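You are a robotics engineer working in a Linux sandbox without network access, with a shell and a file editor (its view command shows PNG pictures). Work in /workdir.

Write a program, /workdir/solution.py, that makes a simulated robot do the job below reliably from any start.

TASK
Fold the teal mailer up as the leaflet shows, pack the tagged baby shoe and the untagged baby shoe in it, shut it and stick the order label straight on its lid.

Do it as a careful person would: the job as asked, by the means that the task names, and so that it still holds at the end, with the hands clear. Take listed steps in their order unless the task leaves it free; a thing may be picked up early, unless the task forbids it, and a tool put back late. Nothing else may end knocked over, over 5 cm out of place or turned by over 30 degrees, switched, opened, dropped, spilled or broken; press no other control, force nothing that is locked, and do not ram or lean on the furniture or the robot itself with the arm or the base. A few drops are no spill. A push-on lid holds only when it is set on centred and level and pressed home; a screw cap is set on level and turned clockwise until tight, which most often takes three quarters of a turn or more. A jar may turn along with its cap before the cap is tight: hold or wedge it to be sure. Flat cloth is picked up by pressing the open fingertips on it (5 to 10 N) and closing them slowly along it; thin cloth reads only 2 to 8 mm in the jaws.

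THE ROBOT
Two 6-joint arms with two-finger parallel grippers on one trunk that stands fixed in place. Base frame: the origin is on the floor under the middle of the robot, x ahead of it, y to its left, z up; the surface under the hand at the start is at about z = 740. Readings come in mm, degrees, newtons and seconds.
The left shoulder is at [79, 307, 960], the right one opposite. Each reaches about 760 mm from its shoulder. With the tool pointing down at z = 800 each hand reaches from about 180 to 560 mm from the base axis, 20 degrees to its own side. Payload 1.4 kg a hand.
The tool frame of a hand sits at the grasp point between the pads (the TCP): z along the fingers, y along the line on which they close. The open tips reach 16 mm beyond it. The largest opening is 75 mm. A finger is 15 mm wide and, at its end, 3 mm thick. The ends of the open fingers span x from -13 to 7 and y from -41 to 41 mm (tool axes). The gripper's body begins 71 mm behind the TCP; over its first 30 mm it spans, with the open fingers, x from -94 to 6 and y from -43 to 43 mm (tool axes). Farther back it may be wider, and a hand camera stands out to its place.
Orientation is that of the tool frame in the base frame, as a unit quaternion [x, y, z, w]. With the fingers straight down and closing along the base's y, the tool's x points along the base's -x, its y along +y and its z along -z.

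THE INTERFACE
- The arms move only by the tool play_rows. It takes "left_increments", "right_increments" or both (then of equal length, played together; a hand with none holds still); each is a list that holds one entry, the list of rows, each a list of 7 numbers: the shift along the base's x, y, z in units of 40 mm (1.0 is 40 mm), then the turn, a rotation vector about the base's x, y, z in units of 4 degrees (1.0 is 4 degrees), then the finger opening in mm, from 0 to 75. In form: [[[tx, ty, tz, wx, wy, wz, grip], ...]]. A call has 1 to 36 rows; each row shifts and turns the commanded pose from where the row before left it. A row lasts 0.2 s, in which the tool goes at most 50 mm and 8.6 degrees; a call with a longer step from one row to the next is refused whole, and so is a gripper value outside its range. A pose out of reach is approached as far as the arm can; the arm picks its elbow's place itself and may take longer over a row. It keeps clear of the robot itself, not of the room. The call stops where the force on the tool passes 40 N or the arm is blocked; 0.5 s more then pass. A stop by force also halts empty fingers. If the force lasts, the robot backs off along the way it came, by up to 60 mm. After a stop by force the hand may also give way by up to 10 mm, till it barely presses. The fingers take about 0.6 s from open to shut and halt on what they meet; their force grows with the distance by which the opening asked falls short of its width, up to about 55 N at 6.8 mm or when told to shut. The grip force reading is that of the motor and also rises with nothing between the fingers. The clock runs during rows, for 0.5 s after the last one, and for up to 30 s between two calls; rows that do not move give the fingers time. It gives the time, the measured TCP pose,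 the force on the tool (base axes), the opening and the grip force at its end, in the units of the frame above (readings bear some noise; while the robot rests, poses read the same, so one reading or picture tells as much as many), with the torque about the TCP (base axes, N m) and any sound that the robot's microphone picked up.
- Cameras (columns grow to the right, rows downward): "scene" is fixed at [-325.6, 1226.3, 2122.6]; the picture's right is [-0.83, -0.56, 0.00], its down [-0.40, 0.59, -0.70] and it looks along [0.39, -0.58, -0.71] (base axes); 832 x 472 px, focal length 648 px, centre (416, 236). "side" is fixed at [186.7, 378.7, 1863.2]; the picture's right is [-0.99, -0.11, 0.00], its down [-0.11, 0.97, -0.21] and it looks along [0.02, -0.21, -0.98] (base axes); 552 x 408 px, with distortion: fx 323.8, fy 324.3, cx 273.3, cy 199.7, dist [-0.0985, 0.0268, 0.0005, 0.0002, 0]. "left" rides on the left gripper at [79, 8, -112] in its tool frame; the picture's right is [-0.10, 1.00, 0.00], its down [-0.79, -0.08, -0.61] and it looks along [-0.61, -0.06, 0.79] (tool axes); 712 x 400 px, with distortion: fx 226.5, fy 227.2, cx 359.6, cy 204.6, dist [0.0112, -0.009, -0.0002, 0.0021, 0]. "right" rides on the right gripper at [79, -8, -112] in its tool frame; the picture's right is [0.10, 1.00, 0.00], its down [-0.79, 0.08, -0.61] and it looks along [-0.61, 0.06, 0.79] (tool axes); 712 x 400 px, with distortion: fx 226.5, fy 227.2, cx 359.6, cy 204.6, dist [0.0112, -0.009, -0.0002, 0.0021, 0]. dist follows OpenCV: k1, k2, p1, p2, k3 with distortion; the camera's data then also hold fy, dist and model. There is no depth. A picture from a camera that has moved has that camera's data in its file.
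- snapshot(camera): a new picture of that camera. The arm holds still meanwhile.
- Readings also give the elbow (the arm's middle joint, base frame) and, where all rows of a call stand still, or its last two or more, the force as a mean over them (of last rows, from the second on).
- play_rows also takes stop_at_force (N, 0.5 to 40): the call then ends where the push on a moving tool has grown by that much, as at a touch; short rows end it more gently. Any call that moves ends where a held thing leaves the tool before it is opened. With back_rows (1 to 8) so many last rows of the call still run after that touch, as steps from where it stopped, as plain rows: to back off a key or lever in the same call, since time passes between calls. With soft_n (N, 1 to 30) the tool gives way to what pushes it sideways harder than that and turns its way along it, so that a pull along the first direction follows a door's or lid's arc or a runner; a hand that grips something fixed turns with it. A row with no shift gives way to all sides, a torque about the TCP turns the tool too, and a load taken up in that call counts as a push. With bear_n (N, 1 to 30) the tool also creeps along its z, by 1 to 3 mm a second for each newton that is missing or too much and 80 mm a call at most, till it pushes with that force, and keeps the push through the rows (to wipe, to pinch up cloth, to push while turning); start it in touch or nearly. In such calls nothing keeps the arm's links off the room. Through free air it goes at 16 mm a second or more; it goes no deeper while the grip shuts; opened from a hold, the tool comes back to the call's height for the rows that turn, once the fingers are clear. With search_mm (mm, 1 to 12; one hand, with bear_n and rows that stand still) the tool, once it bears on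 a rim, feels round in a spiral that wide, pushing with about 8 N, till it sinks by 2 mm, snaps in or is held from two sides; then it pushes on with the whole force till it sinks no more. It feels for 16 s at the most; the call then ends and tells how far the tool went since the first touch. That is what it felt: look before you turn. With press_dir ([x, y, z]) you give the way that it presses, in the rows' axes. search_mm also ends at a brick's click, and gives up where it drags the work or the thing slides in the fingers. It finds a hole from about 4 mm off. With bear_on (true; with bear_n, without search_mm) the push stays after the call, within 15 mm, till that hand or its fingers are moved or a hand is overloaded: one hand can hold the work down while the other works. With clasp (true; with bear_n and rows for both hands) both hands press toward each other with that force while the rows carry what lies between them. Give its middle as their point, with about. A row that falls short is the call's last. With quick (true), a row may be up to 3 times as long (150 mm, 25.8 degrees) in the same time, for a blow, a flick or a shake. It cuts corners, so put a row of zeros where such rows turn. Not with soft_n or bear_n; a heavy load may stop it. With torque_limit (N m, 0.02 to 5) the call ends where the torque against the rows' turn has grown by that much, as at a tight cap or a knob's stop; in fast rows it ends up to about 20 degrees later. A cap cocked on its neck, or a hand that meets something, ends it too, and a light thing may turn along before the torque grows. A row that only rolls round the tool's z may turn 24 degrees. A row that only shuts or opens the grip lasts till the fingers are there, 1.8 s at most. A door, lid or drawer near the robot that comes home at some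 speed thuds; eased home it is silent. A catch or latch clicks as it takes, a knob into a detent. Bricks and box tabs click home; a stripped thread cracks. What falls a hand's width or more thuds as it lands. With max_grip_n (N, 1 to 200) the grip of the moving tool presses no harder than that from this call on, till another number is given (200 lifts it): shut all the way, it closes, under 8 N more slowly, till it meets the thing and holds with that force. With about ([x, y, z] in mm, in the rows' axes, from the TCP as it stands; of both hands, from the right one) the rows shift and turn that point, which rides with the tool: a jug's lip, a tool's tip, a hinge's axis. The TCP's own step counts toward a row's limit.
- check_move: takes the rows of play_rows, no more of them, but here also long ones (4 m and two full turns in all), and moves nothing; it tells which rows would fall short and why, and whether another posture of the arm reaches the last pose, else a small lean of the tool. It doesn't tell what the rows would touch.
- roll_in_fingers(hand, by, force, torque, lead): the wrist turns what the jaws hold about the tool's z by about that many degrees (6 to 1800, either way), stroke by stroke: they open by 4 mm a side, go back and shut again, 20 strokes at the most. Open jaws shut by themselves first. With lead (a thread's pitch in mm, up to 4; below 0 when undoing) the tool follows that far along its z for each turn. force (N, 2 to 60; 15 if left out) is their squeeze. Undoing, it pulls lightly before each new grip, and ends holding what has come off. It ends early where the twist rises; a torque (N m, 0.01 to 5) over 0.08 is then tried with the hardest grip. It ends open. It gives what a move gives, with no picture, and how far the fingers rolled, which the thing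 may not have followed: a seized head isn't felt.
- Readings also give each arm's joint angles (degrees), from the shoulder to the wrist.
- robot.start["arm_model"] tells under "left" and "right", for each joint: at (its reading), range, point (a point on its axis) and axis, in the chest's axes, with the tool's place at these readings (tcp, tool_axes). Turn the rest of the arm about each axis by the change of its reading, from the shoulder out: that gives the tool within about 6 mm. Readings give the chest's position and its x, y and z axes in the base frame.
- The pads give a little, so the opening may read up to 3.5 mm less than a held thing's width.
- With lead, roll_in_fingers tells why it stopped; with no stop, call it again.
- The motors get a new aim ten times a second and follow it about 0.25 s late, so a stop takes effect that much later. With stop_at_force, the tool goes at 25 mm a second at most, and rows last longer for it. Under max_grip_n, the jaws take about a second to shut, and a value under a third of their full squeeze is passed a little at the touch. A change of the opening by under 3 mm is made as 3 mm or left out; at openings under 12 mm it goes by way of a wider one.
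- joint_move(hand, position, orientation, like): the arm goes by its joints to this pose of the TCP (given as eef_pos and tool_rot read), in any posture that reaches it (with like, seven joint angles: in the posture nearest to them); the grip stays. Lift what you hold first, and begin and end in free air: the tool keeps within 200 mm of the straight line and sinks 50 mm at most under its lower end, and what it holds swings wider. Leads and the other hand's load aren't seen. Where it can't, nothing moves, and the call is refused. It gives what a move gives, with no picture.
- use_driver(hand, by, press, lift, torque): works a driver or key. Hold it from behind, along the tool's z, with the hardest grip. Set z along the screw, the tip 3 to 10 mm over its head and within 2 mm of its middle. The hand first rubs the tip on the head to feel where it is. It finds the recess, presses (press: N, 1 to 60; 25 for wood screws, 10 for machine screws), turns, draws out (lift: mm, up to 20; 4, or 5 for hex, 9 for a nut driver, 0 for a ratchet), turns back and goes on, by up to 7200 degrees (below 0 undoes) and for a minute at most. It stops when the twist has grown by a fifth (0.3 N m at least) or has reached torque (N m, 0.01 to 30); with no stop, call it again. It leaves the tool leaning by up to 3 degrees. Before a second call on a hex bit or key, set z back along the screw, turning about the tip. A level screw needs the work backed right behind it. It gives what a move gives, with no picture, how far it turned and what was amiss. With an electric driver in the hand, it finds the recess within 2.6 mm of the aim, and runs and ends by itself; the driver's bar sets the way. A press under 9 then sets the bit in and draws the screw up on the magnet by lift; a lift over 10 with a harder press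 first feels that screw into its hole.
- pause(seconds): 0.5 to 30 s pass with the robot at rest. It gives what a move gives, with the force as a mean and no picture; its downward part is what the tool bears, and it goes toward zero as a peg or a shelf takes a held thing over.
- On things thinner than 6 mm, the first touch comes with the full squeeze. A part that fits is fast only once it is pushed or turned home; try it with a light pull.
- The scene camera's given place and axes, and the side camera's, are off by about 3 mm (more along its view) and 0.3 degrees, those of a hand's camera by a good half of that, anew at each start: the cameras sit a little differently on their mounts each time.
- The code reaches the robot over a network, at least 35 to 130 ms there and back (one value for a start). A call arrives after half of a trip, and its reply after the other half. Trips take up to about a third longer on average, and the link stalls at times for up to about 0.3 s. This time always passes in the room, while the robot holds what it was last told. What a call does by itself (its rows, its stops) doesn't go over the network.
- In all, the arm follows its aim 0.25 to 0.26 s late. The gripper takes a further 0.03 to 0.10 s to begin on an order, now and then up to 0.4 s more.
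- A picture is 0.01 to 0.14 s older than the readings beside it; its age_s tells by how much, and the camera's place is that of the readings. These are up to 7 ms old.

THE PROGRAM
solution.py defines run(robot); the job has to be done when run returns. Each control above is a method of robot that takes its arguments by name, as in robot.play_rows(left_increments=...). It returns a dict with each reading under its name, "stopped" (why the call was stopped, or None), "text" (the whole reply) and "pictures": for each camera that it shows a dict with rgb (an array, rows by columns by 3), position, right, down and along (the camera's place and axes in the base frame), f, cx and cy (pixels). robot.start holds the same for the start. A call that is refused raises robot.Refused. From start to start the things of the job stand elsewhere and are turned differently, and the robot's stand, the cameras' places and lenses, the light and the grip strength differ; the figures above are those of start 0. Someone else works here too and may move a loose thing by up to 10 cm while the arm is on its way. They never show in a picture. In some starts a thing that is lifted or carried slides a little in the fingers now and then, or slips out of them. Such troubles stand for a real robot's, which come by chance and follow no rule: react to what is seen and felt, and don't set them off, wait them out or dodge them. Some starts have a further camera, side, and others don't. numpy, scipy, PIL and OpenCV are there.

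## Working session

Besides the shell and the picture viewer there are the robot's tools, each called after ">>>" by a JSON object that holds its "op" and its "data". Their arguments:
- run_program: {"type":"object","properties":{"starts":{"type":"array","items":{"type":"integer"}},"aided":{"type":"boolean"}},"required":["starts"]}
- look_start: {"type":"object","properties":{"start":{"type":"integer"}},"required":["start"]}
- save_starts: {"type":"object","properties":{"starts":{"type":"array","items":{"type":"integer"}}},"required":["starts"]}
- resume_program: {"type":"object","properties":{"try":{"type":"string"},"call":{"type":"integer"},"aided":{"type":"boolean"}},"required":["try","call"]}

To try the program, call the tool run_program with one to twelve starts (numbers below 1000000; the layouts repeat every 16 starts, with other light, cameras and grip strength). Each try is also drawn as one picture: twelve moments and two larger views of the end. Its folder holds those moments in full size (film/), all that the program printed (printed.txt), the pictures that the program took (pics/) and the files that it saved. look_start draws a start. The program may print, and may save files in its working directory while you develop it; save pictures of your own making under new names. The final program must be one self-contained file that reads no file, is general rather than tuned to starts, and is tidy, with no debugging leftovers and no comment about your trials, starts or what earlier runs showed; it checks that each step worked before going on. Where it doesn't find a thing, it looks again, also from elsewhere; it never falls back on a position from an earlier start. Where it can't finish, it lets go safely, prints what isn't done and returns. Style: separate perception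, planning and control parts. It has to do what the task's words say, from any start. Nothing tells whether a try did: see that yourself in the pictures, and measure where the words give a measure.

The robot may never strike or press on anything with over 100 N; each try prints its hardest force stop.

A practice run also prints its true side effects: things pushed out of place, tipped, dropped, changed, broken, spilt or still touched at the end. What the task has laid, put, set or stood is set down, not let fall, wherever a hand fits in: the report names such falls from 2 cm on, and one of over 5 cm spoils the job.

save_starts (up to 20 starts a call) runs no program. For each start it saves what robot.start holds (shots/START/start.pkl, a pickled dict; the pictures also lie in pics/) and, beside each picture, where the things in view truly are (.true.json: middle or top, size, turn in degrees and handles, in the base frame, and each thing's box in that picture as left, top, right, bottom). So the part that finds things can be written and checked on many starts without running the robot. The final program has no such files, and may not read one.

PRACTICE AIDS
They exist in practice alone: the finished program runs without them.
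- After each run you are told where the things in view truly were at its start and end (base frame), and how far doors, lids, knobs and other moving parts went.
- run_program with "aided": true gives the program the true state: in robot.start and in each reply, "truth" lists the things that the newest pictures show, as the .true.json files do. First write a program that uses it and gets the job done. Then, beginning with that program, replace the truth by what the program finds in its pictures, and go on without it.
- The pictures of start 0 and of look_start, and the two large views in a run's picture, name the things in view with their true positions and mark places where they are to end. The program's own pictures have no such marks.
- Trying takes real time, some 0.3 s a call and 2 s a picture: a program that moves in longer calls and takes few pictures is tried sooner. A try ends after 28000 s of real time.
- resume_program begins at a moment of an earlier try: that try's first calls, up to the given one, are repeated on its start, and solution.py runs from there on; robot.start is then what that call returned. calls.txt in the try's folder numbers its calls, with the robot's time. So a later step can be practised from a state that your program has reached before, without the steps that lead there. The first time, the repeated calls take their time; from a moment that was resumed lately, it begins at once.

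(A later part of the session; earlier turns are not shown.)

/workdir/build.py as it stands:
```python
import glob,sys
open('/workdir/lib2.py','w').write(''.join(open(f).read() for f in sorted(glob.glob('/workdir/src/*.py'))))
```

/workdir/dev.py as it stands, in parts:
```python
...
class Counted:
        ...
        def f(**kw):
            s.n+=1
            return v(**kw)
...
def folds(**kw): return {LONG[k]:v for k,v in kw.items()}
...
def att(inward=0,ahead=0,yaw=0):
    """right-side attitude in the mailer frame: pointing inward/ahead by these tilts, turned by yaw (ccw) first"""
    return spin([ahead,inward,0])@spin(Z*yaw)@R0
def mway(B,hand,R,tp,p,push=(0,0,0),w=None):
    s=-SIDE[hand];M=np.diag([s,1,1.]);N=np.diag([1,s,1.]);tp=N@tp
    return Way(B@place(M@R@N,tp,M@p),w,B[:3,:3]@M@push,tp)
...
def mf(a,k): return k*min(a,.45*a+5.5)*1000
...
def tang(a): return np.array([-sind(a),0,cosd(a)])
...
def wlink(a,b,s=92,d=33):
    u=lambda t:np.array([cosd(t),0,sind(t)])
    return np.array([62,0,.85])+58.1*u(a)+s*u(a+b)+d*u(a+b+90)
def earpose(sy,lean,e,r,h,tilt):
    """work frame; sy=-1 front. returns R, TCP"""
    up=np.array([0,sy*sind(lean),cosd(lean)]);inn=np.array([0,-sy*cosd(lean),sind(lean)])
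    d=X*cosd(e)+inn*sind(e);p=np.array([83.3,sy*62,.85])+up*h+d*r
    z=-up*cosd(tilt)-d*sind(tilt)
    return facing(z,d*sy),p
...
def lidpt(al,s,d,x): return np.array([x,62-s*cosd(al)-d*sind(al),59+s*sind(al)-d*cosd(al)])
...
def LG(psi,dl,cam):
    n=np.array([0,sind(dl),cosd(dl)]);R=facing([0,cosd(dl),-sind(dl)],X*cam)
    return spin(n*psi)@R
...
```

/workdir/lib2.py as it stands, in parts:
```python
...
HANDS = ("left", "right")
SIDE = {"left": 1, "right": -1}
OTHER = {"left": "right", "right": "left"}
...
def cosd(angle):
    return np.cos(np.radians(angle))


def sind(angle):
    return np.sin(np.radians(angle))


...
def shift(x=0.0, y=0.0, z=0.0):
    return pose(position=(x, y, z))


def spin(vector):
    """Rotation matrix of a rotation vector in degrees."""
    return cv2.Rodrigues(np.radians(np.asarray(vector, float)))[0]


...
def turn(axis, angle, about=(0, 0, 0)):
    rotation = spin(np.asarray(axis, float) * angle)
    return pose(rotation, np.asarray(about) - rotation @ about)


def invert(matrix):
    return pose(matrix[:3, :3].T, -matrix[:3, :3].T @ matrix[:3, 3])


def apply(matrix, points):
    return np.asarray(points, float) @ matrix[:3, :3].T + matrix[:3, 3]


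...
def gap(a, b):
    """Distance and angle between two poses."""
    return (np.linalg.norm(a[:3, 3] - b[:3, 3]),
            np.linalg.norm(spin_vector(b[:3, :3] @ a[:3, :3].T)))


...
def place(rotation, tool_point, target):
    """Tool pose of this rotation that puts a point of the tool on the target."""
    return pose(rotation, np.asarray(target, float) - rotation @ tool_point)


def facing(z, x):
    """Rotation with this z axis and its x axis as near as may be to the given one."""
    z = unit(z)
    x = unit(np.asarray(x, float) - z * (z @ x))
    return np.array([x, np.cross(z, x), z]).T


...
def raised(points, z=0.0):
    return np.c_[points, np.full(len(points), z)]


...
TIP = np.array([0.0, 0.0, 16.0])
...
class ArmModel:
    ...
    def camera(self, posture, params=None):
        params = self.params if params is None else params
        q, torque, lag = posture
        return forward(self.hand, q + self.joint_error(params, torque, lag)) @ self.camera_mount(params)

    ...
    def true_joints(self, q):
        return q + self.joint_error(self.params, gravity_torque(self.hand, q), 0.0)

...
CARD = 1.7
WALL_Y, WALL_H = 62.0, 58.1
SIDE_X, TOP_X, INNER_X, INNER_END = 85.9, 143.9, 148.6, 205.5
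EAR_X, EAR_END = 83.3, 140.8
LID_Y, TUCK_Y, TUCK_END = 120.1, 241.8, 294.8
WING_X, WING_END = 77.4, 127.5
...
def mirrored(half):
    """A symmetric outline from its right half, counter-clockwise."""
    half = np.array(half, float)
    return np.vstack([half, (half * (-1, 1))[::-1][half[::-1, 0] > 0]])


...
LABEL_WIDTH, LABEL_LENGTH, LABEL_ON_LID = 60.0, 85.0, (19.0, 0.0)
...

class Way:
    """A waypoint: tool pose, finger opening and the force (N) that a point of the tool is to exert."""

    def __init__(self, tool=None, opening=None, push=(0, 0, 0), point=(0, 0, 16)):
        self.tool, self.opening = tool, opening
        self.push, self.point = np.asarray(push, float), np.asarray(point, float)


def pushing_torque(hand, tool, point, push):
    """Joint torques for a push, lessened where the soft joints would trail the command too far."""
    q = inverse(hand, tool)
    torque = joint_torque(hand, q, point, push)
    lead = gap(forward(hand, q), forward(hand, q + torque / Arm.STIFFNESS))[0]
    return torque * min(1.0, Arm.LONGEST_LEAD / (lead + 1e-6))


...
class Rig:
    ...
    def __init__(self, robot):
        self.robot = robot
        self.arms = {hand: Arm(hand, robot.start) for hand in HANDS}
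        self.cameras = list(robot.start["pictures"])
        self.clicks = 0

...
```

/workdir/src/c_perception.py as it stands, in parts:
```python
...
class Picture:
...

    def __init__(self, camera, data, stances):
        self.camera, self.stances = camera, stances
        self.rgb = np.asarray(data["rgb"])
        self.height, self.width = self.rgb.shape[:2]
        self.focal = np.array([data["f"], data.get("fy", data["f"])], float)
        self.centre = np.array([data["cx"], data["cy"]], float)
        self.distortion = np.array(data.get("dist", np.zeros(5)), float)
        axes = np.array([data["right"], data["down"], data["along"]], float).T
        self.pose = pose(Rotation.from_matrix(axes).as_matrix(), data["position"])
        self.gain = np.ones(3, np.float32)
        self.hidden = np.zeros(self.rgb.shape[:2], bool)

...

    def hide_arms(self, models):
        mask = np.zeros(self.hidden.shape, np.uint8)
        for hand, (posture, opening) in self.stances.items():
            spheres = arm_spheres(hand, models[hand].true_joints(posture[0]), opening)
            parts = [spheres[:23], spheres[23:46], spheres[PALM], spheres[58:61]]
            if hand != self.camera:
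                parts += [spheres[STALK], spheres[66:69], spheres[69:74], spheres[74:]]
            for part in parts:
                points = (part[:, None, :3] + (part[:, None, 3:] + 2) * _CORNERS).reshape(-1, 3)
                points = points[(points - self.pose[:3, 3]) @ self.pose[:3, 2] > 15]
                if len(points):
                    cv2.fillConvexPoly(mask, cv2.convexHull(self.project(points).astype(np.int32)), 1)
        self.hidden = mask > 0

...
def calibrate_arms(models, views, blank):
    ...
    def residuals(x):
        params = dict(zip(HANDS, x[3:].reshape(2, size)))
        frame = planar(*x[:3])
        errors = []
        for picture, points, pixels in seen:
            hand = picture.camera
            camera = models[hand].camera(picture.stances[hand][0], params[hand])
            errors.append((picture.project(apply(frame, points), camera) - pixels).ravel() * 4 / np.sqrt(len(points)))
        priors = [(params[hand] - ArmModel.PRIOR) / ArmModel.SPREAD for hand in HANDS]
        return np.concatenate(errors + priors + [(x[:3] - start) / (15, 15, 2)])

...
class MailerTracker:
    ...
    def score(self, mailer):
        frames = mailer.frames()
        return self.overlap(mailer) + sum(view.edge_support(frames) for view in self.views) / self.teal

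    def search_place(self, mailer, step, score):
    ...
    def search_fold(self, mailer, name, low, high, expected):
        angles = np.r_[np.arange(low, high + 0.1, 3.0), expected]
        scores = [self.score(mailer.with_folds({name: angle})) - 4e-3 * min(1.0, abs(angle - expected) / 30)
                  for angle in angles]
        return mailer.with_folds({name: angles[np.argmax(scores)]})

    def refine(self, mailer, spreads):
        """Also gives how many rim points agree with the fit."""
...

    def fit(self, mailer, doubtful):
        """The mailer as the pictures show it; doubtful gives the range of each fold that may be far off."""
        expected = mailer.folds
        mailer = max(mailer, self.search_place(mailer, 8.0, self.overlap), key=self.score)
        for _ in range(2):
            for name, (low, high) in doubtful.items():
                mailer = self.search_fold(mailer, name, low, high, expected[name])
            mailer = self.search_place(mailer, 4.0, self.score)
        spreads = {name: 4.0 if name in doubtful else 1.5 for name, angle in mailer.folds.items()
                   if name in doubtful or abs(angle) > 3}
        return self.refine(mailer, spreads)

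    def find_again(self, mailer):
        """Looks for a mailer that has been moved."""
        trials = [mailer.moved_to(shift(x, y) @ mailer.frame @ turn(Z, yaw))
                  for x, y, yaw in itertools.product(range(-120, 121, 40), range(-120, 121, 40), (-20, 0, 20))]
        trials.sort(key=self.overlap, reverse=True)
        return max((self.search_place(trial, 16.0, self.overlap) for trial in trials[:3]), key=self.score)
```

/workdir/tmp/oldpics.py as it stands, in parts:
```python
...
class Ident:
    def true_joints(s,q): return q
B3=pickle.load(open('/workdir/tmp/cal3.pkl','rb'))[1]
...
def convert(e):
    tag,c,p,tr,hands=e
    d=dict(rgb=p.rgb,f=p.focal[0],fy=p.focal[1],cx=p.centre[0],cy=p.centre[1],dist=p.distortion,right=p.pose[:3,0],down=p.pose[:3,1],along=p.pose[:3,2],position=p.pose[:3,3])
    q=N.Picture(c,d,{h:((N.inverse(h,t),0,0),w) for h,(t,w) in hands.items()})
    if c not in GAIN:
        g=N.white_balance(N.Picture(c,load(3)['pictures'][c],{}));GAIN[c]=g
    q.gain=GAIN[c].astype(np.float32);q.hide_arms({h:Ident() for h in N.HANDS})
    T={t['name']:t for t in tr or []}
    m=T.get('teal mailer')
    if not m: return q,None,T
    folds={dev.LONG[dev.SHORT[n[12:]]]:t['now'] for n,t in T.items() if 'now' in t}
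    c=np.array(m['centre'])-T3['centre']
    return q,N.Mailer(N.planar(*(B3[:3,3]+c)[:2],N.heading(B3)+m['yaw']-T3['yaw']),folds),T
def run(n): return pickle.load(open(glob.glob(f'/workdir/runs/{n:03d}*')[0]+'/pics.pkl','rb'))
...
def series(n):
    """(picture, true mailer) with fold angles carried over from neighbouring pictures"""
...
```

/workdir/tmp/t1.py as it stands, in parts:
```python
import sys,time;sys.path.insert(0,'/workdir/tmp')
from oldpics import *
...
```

```bash
cd /workdir
python3 - <<'E'
s=open('src/c_perception.py').read()
old=s[s.index('    def fit(self, mailer, doubtful):'):s.index('    def find_again(')]
s=s.replace(old,'''    def search(self, mailer, doubtful, expected):
        for _ in range(2):
            for name, (low, high) in doubtful.items():
                mailer = self.search_fold(mailer, name, low, high, expected[name])
            mailer = self.search_place(mailer, 4.0, self.score)
        return mailer

    def fit(self, mailer, doubtful):
        """The mailer as the pictures show it; doubtful gives the range of each fold that may be far off."""
        starts = [mailer, self.search_place(mailer, 8.0, self.overlap)]
        distance, angle = gap(starts[0].frame, starts[1].frame)
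        found = [self.search(start, doubtful, mailer.folds) for start in starts[:1 + (distance + 2 * angle > 5)]]
        best = max(found, key=lambda trial: self.score(trial) - 3e-4 * gap(trial.frame, mailer.frame)[0])
        spreads = {name: 4.0 if name in doubtful else 1.5 for name, angle in best.folds.items()
                   if name in doubtful or abs(angle) > 3}
        return self.refine(best, spreads)

''')
s=s.replace('''    def hide_arms(self, models):
        mask = np.zeros(self.hidden.shape, np.uint8)
''','''    def register(self, models):
        """Takes a hand camera's pose from its arm's model, and marks the pixels that the arms hide."""
        if self.camera in HANDS:
            self.pose = models[self.camera].camera(self.stances[self.camera][0])
        mask = np.zeros(self.hidden.shape, np.uint8)
''')
s=s.replace("self.stances","self.arms").replace("picture.stances","picture.arms").replace("camera, data, stances","camera, data, arms").replace("camera, stances","camera, arms")
open('src/c_perception.py','w').write(s)
s=open('tmp/oldpics.py').read()
s=s.replace("q.hide_arms({h:Ident() for h in N.HANDS})","q.register({h:Ident(q.pose) for h in N.HANDS})").replace("    def true_joints(s,q): return q","    def __init__(s,p): s.p=p\n    def camera(s,_): return s.p\n    def true_joints(s,q): return q")
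open('tmp/oldpics.py','w').write(s)
E
cat > src/d_recipes.py <<'E'


# =============================================================================
# Planning: the moves of each step, in the mailer's frame
# =============================================================================

class Way:
    """A waypoint: tool pose, finger opening, and the force (N) that a point of the tool is to exert."""

    def __init__(self, tool, opening, push=(0, 0, 0), point=TIP):
        self.tool, self.opening = tool, opening
        self.push, self.point = np.asarray(push, float), np.asarray(point, float)

    def on(self, frame):
        return Way(frame @ self.tool, self.opening, frame[:3, :3] @ self.push, self.point)

    def lifted(self, height):
        return Way(shift(z=height) @ self.tool, self.opening)

    def opened(self, opening):
        return Way(self.tool, opening, self.push, self.point)


def attitude(inward=0.0, ahead=0.0, yaw=0.0):
    """Tool rotation on a bench: fingers down and closing along x, turned by yaw, then pointed inward and ahead."""
    return spin((ahead, inward, 0)) @ spin(Z * yaw) @ facing(-Z, -Y)


class Bench:
    """A hand's own axes at the mailer: x toward its side, y away from the robot; the left hand's are mirrored."""

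    def __init__(self, hand, lid_side=None):
        self.hand = hand
        self.axes = spin(Z * -90 * SIDE.get(lid_side, 0)) @ np.diag([-SIDE[hand], 1, 1])
        self.mirror = np.array([1, -SIDE[hand], 1])

    def way(self, rotation, point, target, opening, push=(0, 0, 0)):
        """The waypoint that puts a point of the tool on a target."""
        point = self.mirror * point
        return Way(place(self.axes @ rotation * self.mirror, point, self.axes @ target), opening,
                   self.axes @ push, point)

    def locate(self, tool, point):
        return apply(tool, self.mirror * point) @ self.axes


def ray(angle, run=X):
    """Direction of a panel that is folded up by this angle."""
    return run * cosd(angle) + Z * sind(angle)


def crease_moment(angle, stiffness):
    """Moment (N mm) that folds a fresh crease so far."""
    return stiffness * min(angle, 0.45 * angle + 5.5)


class Press:
    """Closed fingers that bear straight down on a spot."""

    def __init__(self, bench, rotation, spot, force, height=CARD):
        self.hand, self.spot = bench.hand, bench.axes @ (*spot, height)
        touch = bench.way(rotation, TIP, (*spot, height), 0)
        self.hover = touch.lifted(45)
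        self.landing = [touch.lifted(3)] + [Way(touch.tool, 0, -f * Z) for f in (1, 3, 6, force)]

    def braced(self, push):
        """The press, leaning against a push of the other hand."""
        return Way(self.landing[-1].tool, 0, self.landing[-1].push - push)


class Flap:
    """A flat panel that one finger of the open jaws takes up by its edge."""

    OPENING = 40.0

    def __init__(self, name, bench, holder, hinge, run, length, stiffness, rotation=attitude(), leans=(10, 30)):
        self.name, self.bench, self.hand, self.holder = name, bench, bench.hand, holder
        self.hinge, self.run = np.array([*hinge, 0.0]), np.array([*run, 0.0])
        self.length, self.stiffness, self.rotation, self.leans = length, stiffness, rotation, leans
        self.edge = bench.axes @ (self.hinge + length * self.run)
        self.inward = bench.axes @ -self.run
        self.grip = 3.0 + 0.9 * max(stiffness, 1.7)
        self.hover = self.way(length + 9, 0).lifted(60)

    def finger(self, opening=OPENING, above=0.0):
        """The point of the outer finger that touches the card."""
        corner = np.clip(-20 * self.rotation[2, 0], -5, 5)
        return np.array([corner, np.sign(self.rotation[:, 1] @ self.run) * opening / 2, TIP[2] - above])

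    def way(self, radius, angle, radial=0.0, across=0.0, rise=0.0, above=0.0, opening=OPENING, down=0.0):
        """The finger at a radius and angle about the crease, pushing toward the crease and across the card."""
        lean = spin(np.cross(Z, self.run) * (self.leans[0] + rise * (self.leans[1] - self.leans[0])))
        target = self.hinge + radius * ray(angle, self.run) - down * Z
        push = across * ray(angle + 90, self.run) - radial * ray(angle, self.run)
        return self.bench.way(lean @ self.rotation, self.finger(opening, above), target, opening, push)

    def polar(self, tool):
        """Radius and angle of the finger about the crease."""
        offset = self.bench.locate(tool, self.finger()) - self.hinge
        return np.hypot(offset @ self.run, offset[2]), np.degrees(np.arctan2(offset[2], offset @ self.run))

    def landing(self, overhangs):
        """Down beside the edge: on the table, or just below the card where that overhangs the table."""
        if overhangs:
            return [self.way(self.length + 7, 0, down=6)]
        return [self.way(self.length + 7, 0, across=-force) for force in (1, 2.5, 5)]

    def catching(self, overhangs):
        if overhangs:
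            return [self.way(self.length, 0, self.grip, down=6)]
        return [self.way(self.length, 0, self.grip + 3, -5), self.way(self.length, 0, self.grip, -1)]

    def lifting(self, radius, top):
        return [self.way(radius, angle, self.grip * np.interp(angle, (40, 80), (1, 0.8)),
                         crease_moment(angle, self.stiffness) / self.length)
                for angle in np.linspace(0, top, int(top / 8) + 2)]

    def leaving(self, radius, top):
        clear = self.way(radius + 14, top - 10)
        return [self.way(radius + 2, top), self.way(radius + 12, top - 10), clear.on(shift(*(-25 * self.inward)))]

    def behind(self, angle):
        """The finger beside the raised edge, which is to meet it a little above the tip."""
        above = min(12.0, self.length * sind(angle) - 3)
        return self.way(self.length, angle, above=above).on(shift(*(-12 * self.inward))), above

    def sweeping(self, start, last, press):
        """From behind the raised flap over to its last angle."""
        above, radius = self.behind(start)[1], self.length - 13
        ways = [self.way(self.length, angle, np.interp(angle, (25, 55, 85), (self.grip - 1, 2, 0)),
                         crease_moment(angle, self.stiffness) / self.length, (angle - start) / 130,
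                         np.interp(angle, (start, 85), (above, 12)))
                for angle in np.linspace(start, 85, 5)]
        ways += [self.way(radius, angle, 0, crease_moment(angle, self.stiffness) / radius + extra,
                          min(1, (angle - start) / 130), opening=np.interp(angle, (100, 140), (40, 22)))
                 for angle, extra in [(angle, 0) for angle in np.linspace(100, last, 4)] + [(last, press)]]
        return ways

    def returning(self, last):
        radius = self.length - 13
        return [self.way(radius, last - 10, rise=1, opening=22), self.way(radius + 4, 120, rise=0.6, opening=34),
                self.way(radius + 8, 70, rise=0.3), self.way(radius + 8, 70, rise=0.3).lifted(70)]

    def ways(self):
        return self.catching(False)[:1] + self.lifting(self.length, 60)[::3]


class FoldedFlap(Flap):
    """A flap that is folded far over, so that it springs back to about upright."""

    def __init__(self, *flap, last, press, rest, **options):
        super().__init__(*flap, **options)
        self.last, self.press, self.rest = last, press, rest

    def ways(self):
        return super().ways() + self.sweeping(29, self.last, self.press)[::2]


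def first_folds(lid_side):
    """Front wall, far wing, near wing and tuck flap of a blank whose lid points to that side."""
    lid, front = Bench(lid_side, lid_side), Bench(OTHER[lid_side], lid_side)
    on_base, on_lid = Press(lid, attitude(40), (30, -30), 20), Press(front, attitude(45), (-155, -10), 14)
    wings = [FoldedFlap(f"{side} wing", lid, on_lid, (195, sign * WING_X), (0, sign), WING_END - WING_X, 2.0,
                        attitude(20, 0, 90), leans=(9, 9), last=175, press=6, rest=93)
             for side, sign in ((OTHER[lid_side], 1), (lid_side, -1))]
    return [FoldedFlap("front", front, on_base, (WALL_Y, -30), (1, 0), WALL_H, 3.0, last=152, press=2.5, rest=77),
            *wings,
            FoldedFlap("tuck", lid, on_lid, (TUCK_Y, -10), (1, 0), TUCK_END - TUCK_Y, 3.0, last=172, press=2, rest=91)]


class BackWall:
    """The hand pinches the near wing and steers the lid so that it folds the back wall."""

    OVER = ((8, -8), (20, -20), (35, -35), (50, -48), (70, -62), (90, -75), (110, -88), (125, -100), (140, -112),
            (150, -121))
    BACK = ((130, -108, 0.65), (105, -85, 0.35), (82, -64, 0))
    RESULT = {"back": 63, "lid": -65}

    def __init__(self, lid_side):
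        self.hand, self.bench = lid_side, Bench(lid_side, lid_side)
        self.holder = Press(Bench(OTHER[lid_side], lid_side), attitude(22), (20, -10), 20)

    def way(self, wall, lid, share=1.0, opening=0.0):
        target = (WALL_Y, -77, CARD / 2) + WALL_H * ray(wall) + 92 * ray(wall + lid) + 33 * ray(wall + lid + 90)
        force = share * (crease_moment(wall, 3) + crease_moment(-lid, 3) + 20) / WALL_H
        return self.bench.way(attitude(36 - wall - lid, 0, 90), np.zeros(3), target, opening, force * ray(wall + 90))

    def folding(self, start):
        return [self.way(wall, lid) for wall, lid in self.OVER if wall > start]

    def returning(self):
        return [self.way(*stage) for stage in self.BACK]

    def ways(self):
        return self.folding(0)[::2] + self.returning()


class Ear:
    """The hand pinches an ear from above and twists it inward."""

    def __init__(self, hand, wall):
        self.hand, self.bench, self.wall, self.name = hand, Bench(hand), wall, f"{hand} {wall} ear"
        self.holder = Press(Bench(OTHER[hand]), attitude(25), (175, -20), 14)
        self.sign, self.radius, self.height, self.tilt, self.first, self.lean = {
            "front": (-1, 34, 44, 0, 20, 12), "back": (1, 48, 46, 30, 0, 8)}[wall]

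    def way(self, angle, opening=0.0, aside=0.0):
        up, along = ear_axes(self.sign, self.lean, angle)
        target = (EAR_X, self.sign * (WALL_Y + aside), CARD / 2) + self.height * up + self.radius * along
        rotation = facing(-up * cosd(self.tilt) - along * sind(self.tilt), along * self.sign)
        return self.bench.way(rotation, np.zeros(3), target, opening)

    def astride(self, wall_angle, ear_angle):
        """The open jaws about the ear as it stands."""
        angle = max(self.first, ear_angle)
        aside = 40 * (cosd(wall_angle) - sind(self.lean)) + self.radius * sind(angle - ear_angle + 2)
        return self.way(angle, 50, 0.6 * aside), self.way(angle)

    def twisting(self, start):
        return [self.way(angle) for angle in np.linspace(max(self.first, start), 150, 8)[1:]]

    def returning(self):
        return [self.way(angle) for angle in (126, 102, 78)]

    def ways(self):
        return [self.astride(70, -5)[0]] + self.twisting(0)[::2]


def ear_axes(sign, lean, angle):
    """Directions of an ear's crease and of the ear itself, on a wall that leans outward."""
    inward = np.array([0, -sign * cosd(lean), sind(lean)])
    return ray(90 - lean, sign * Y), X * cosd(angle) + inward * sind(angle)


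def on_inner_wall(outer, rolled, radius, y):
    """A point of the inner wall, for the outer wall's angle and that of each of the two creases above it."""
    return ((SIDE_X, y, CARD / 2) + (TOP_X - SIDE_X) * ray(outer) + (INNER_X - TOP_X) * ray(outer + rolled)
            + radius * ray(outer + 2 * rolled))


class OuterWall(Flap):
    """The side panel is taken up by its edge, pinched, and pulled upright once, so that it stays half raised."""

    Y_AT = -8.0

    def __init__(self, hand, holder):
        super().__init__(f"{hand} outer", Bench(hand), holder, (146.2, self.Y_AT), (1, 0), INNER_END - 146.2, 1.2)
        self.result = {f"{hand} outer": 38, f"{hand} top": 10, f"{hand} inner": 15}

    def astride(self, target, opening, lean=10.0, push=(0, 0, 0)):
        return self.bench.way(attitude(lean), (0, -opening / 2, 0), target, opening, push)

    def reaching(self):
        return [self.astride((213, self.Y_AT, 45), 45), self.astride((211, self.Y_AT, 24), 45)]

    def gathering(self):
        return [self.astride(on_inner_wall(outer, rolled, 57, self.Y_AT), opening, lean,
                             force * ray(outer + 2 * rolled + 90))
                for outer, rolled, opening, lean, force in
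                ((0, 12, 45, 10, 0), (5, 20, 45, 10, 0.4), (14, 27, 32, 6, 0.6), (25, 31, 16, 3, 0.6))]

    def pinch(self, outer, rolled, share=1.0):
        return self.bench.way(attitude(90 - outer - 2 * rolled), np.zeros(3),
                              on_inner_wall(outer, rolled, 57, self.Y_AT), 0,
                              share * crease_moment(outer, 2) / WALL_H * ray(outer + 90))

    def raising(self):
        return [self.pinch(*stage) for stage in ((40, 24), (55, 17), (70, 11), (86, 5), (65, 8, 0.5), (42, 12, 0))]

    def ways(self):
        return super().ways() + self.reaching() + self.raising()[::2]


def outer_walls():
    return [OuterWall("right", Press(Bench("left"), attitude(30, 0, 90), (25, -5), 16)),
            OuterWall("left", Press(Bench("right"), attitude(15), (25, -30), 16))]


class Uprights:
    """One hand holds the front wall upright; the other draws the back wall up by its ear, then bears on both ears."""

    FINGER = (0, -39, 16)

    def __init__(self, hand):
        self.hand, self.helper = hand, OTHER[hand]
        self.holder = None

    def pinch(self, height=28.0, opening=0.0, force=0.0):
        return Bench(self.hand).way(attitude(30, 0, 90), TIP, (45, -WALL_Y, height), opening, -force * Z)

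    def on_ear(self, lean, push=(0, 0, 0), inward=0.0, ahead=-2.0):
        up, along = ear_axes(1, lean, 79)
        target = (EAR_X - inward, WALL_Y, CARD / 2) + 55.2 * up + 23 * along
        return Bench(self.helper).way(attitude(18, ahead, 90), self.FINGER, target, 75, push)

    def drawing(self, lean):
        return [self.on_ear(lean).lifted(3), self.on_ear(lean, -Z), self.on_ear(lean - 1, (-0.4, -0.5, -2.5), 1),
                self.on_ear(lean - 5, (-1, -1, -3.5), 4), self.on_ear(12, (-1, -0.8, -4), 4)]

    def bearing(self, tool):
        """The rest of the way, with a sideways push that corrects the finger's drift so far."""
        aside = -1 + np.clip(0.2 * (83.5 - Bench(self.helper).locate(tool, self.FINGER)[0]), -1.5, 1.5)
        last = self.on_ear(-1, (aside, 0, -9), 4, 0)
        return [self.on_ear(6, (aside, -0.6, -4), 4), self.on_ear(0, (aside, -0.3, -5), 4, 0),
                Way(last.tool, 75, last.push)]

    def ways(self):
        return [self.pinch()]


class InnerWall:
    """One finger pushes the side upright, both roll the inner wall down, clamp it and push its tabs home."""

    Y_AT = -20.0

    def __init__(self, hand, holder=None):
        self.hand, self.bench, self.holder = hand, Bench(hand), holder
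        self.result = {f"{hand} outer": 90, f"{hand} top": 88, f"{hand} inner": 92, "front": 90, "back": 91,
                       f"{hand} front ear": 90, f"{hand} back ear": 90}
        self.hover = self.inner_finger((190, self.Y_AT, 125), 30, 0)

    def inner_finger(self, target, lean, opening, push=(0, 0, 0)):
        return self.bench.way(attitude(lean), (0, opening / 2 + 3, 16), target, opening, push)

    def outer_finger(self, height, lean, opening, down=0.0, inward=1.0):
        return self.bench.way(attitude(lean, np.interp(lean, (0, 20), (12, 0))), (0, -max(opening, 6) / 2, 16),
                              (86.8, self.Y_AT, height), opening, (-inward, 0, -down))

    def reaching(self):
        return [self.inner_finger((185, self.Y_AT, 66), 35, 0)]

    def raising(self, rolled_already=0.0):
        stages = ((33, 12, 38, 5, 0), (45, 17, 44, 20, 0.3), (58, 19, 50, 38, 0.5), (70, 20, 55, 48, 0.7),
                  (80, 21, 55, 48, 1), (90, 21, 55, 48, 1.2))
        return [self.inner_finger(on_inner_wall(outer, max(rolled, rolled_already), 39, self.Y_AT), lean, opening,
                                  force * ray(outer + 2 * rolled + 90))
                for outer, rolled, lean, opening, force in stages]

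    def rolling(self):
        return [self.outer_finger(*stage) for stage in ((50, 38, 48, 1, 1.2), (49, 18, 44, 2, 1.2),
                                                        (42, 4, 39, 2.5, 1.2), (28, 0, 31, 2.5, 1.2), (15, 0, 22, 2))]

    def clamp(self, down=0.0):
        return self.outer_finger(14, 0, 0, down)

    def astride(self, height, opening):
        return self.bench.way(attitude(0, 12), TIP, (EAR_X, self.Y_AT - max(0, height - 13) / 12, height), opening)

    def ways(self):
        return self.reaching() + self.raising()[::2] + self.rolling()[::2]


def inner_walls():
    return [InnerWall("right"), InnerWall("left", Press(Bench("right"), attitude(20, 12), (26, -25), 14))]


BOX_HEIGHT = 61.0


class Lid:
    """One hand's closed fingers bring the lid over; the other steadies the box, then guides the tuck flap in."""

    RESULT = {"lid": 90, "tuck": 90, "left wing": 90, "right wing": 90}

    def __init__(self, hand):
        self.hand, self.helper, self.holder = hand, OTHER[hand], None

    @staticmethod
    def on_lid(ajar, along, above, x):
        return (x, WALL_Y, 59) + along * ray(ajar, -Y) + above * ray(ajar + 90, -Y)

    def pinch(self, height=47.0, opening=0.0, force=0.0, x=40.0, y=-WALL_Y):
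        return Bench(self.helper).way(attitude(60, 0, 90), TIP, (x, y, height), opening, (0, force / 4, -force))

    def unpinching(self):
        return [self.pinch(70, 14, x=62), self.pinch(72, 0, x=65, y=-100)]

    def push(self, ajar, slant=None, share=1.0, off=0.0, aside=0.0):
        """The fingers on the lid when it is so far ajar; they push at a slant from straight down."""
        slant = ajar if slant is None else slant
        along, x = np.interp(ajar, (60, 100), (68, 76)), np.interp(ajar, (100, 150), (15, 35))
        force = share * 3 * (8 + 0.45 * max(0, 147 - ajar)) / along / cosd(ajar - slant)
        above = 1.5 + off + max(0, -cosd(ajar)) * (0.6 * (WING_X - x) + 3)
        rotation = attitude(np.interp(ajar, (50, 88), (45, 68)), np.interp(ajar, (110, 150), (0, 12)))
        return Bench(self.hand).way(rotation, (5, 0, 16), self.on_lid(ajar, along, above, x + aside), 0,
                                    -force * ray(slant + 90, -Y))

    def raising(self, start):
        stages = ((140,), (125,), (110,), (92, 75), (86, 60), (78, 45), (72, 36))
        return [self.push(start)] + [self.push(*stage) for stage in stages if stage[0] < start]

    def lowering(self):
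        return [self.push(58, 22), self.push(48, 14)]

    def guide(self, ajar, fold, radius, force=0.0, off=0.0):
        """The helper's fingers on the outside of the tuck flap."""
        outward = ray(ajar - fold + 90, -Y)
        target = self.on_lid(ajar, TUCK_Y - LID_Y, 0, -5) + radius * ray(ajar - fold, -Y) + (4 + off) * outward
        return Bench(self.helper).way(attitude(45, 10, 90), TIP, target, 0, -force * outward)

    def tucking(self):
        """The ways of both hands."""
        guides = ((46, 91, 36), (44, 102, 36, 0.9), (42, 112, 36, 1.6), (34, 112, 36, 1.6), (26, 112, 36, 1.6),
                  (18, 108, 27, 1.6), (18, 100, 22, 0, 30))
        pushes = ((48, 14), (44, 25), (42, 35), (34, 30), (26, 26), (15, 18, 1.4), (12, 0, 1.4))
        return {self.helper: [self.guide(*stage) for stage in guides],
                self.hand: [self.push(*stage) for stage in pushes]}

    def closing(self):
        return [self.push(6, 0, 1.5), self.push(0, 0, 1.5), self.push(0, 0, 3)]

    def press(self, x, y, force):
        """A press on the shut lid, at a spot given in the mailer's frame."""
        return Press(Bench(self.hand), attitude(45), (-SIDE[self.hand] * x, y), force, BOX_HEIGHT)

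    def ways(self):
        return [self.push(154, share=0, off=14, aside=100)] + self.raising(154)[::2] + self.closing()[:1]


class LabelGrip:
    """A pinch on the label's free end; its ways lie in the label's frame."""

    PITCH, DEPTH, HANG = 35.0, 34.0, 41.0
    FREE = LABEL_LENGTH / 2 + DEPTH

    def __init__(self, hand, skew, camera_side):
        self.hand, self.skew, self.camera_side = hand, skew, camera_side

    def way(self, y, z, opening, pitch=PITCH, by_lower_finger=False):
        rotation = spin(ray(90 - pitch, Y) * self.skew) @ facing(ray(-pitch, Y), X * self.camera_side)
        lower = -np.sign(rotation[:, 1] @ (Y + Z)) * opening / 2 * by_lower_finger
        return Way(place(rotation, TIP + lower * Y, (0, y, z)), opening)

    def hover(self):
        return self.way(-70, 8, 24)

    def pinch(self):
        return self.way(-self.DEPTH, 2, 24)

    def peeling(self):
        return [self.way(-28, 24, 0), self.way(-15, 55, 0), self.way(-15, 75, 0)]

    def label_in_tool(self):
        """Frame of the label as it hangs from the fingers."""
        return invert(self.way(0, 0, 0).tool) @ turn(X, -self.HANG) @ shift(y=self.DEPTH)

    def laying(self):
        """The label's far end meets the lid first and stays put while the rest is let down."""
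        return [self.way(LABEL_LENGTH / 2 - self.FREE * cosd(angle), self.FREE * sind(angle), 0)
                for angle in (self.HANG, 33, 25, 16, 9)]

    def unsticking(self):
        """The jaws open and tip up, which peels the glue off the lower finger."""
        y = 2 - self.DEPTH
        return ([self.way(y, 10, 0)] + [self.way(y, 8, 16, by_lower_finger=True)] * 2
                + [self.way(y + 2, 4, 16, 55, True), self.way(y + 2, 4, 10, 70, True)])

    def withdrawing(self):
        y = 2 - self.DEPTH
        return [self.way(y - 30, 4, 10, 70, True), self.way(y - 30, 50, 10, 60)]


LABEL_PLACE = shift(*LABEL_ON_LID, BOX_HEIGHT)
E
python3 - <<'E'
# compare the new recipes with the tested ones
import subprocess,sys
s=open('/workdir/src/e_control.py').read()
i=s.index('class Way:');j=s.index('def pushing_torque')
open('/workdir/src/e_control.py','w').write(s[:i]+s[j:])
subprocess.run(['python3','build.py'],cwd='/workdir')
sys.path.insert(0,'/workdir')
import lib2 as N, dev, numpy as np
from dev import *
I=np.eye(4)
def cmp(tag,a,b): print(tag,np.round(N.gap(a.tool,b.tool),2),np.round(a.push-b.push,2),a.point-b.point)
for h in HANDS:
  W=turn(Z,-90*SIDE[h])
  F=(mf(70,.003)+mf(62,.003)+20)/58.1
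  cmp('back',N.BackWall(h).way(70,-62),mway(W,h,att(36-8,0,90),np.zeros(3),wlink(70,-62)-77*Y,F*tang(70)))
  for sy,wall,(rad,hh,tilt,lean) in((-1,'front',(34,44,0,12)),(1,'back',(48,46,30,8))):
    R,p=earpose(sy,lean,60,rad,hh,tilt);cmp('ear',N.Ear(h,wall).way(60),mway(I,h,R,np.zeros(3),p,np.zeros(3)))
  al=125;M=3*(8+.82*max(0,(90-al+65-8)/1.82));n=np.array([0,-sind(al),-cosd(al)]);R=att(68,np.interp(al,[110,150],[0,12]));x=np.interp(al,[100,150],[15,35])
  cmp('lid',N.Lid(h).push(125),mway(I,h,R,np.array([5,0,16.]),lidpt(al,76,-1.5-max(0,-cosd(al))*((77-x)*.6+3),x),M/76*n))
  a=112-34;u=np.array([0,-cosd(a),-sind(a)]);n=np.array([0,sind(a),-cosd(a)])
  cmp('tuck',N.Lid(N.OTHER[h]).guide(34,112,36,1.6),mway(I,h,att(45,10,90),np.array([0,0,16.]),lidpt(34,121.7,0,-5)+36*u-4*n,1.6*n))
  cmp('upr',N.Uprights(N.OTHER[h]).on_ear(25,(-1,-1,-3.5),4),mway(I,h,att(18,-2,90),np.array([0,-39,16.]),earpose(1,25,79,23,55.2,0)[1]+[-4,0,0],np.array([-1,-1,-3.5])))
print(N.gap(N.LabelGrip('right',8,-1).way(-30,5,0).tool,place(LG(8,35,-1),np.array([0,0,16.]),[0,-30,5])))
print([f.finger() for f in N.first_folds('right')],[f.grip for f in N.first_folds('right')])
E
```

```text
back [0. 0.] [0. 0. 0.] [ 0. -0.  0.]
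ear [0. 0.] [0. 0. 0.] [ 0. -0.  0.]
ear [0. 0.] [0. 0. 0.] [ 0. -0.  0.]
lid [0.1 0. ] [ 0.  0. -0.] [0. 0. 0.]
tuck [0. 0.] [0. 0. 0.] [ 0. -0.  0.]
upr [0. 0.] [0. 0. 0.] [0. 0. 0.]
back [0. 0.] [0. 0. 0.] [0. 0. 0.]
ear [0. 0.] [0. 0. 0.] [0. 0. 0.]
ear [0. 0.] [0. 0. 0.] [0. 0. 0.]
lid [0.1 0. ] [ 0.  0. -0.] [0. 0. 0.]
tuck [0. 0.] [0. 0. 0.] [0. 0. 0.]
upr [0. 0.] [0. 0. 0.] [0. 0. 0.]
(np.float64(0.0), np.float64(3.975693351829395e-16))
[array([ -0., -20.,  16.]), array([  5., -20.,  16.]), array([ 5., 20., 16.]), array([ -0., -20.,  16.])] [5.7, 4.8, 4.8, 5.7]
```

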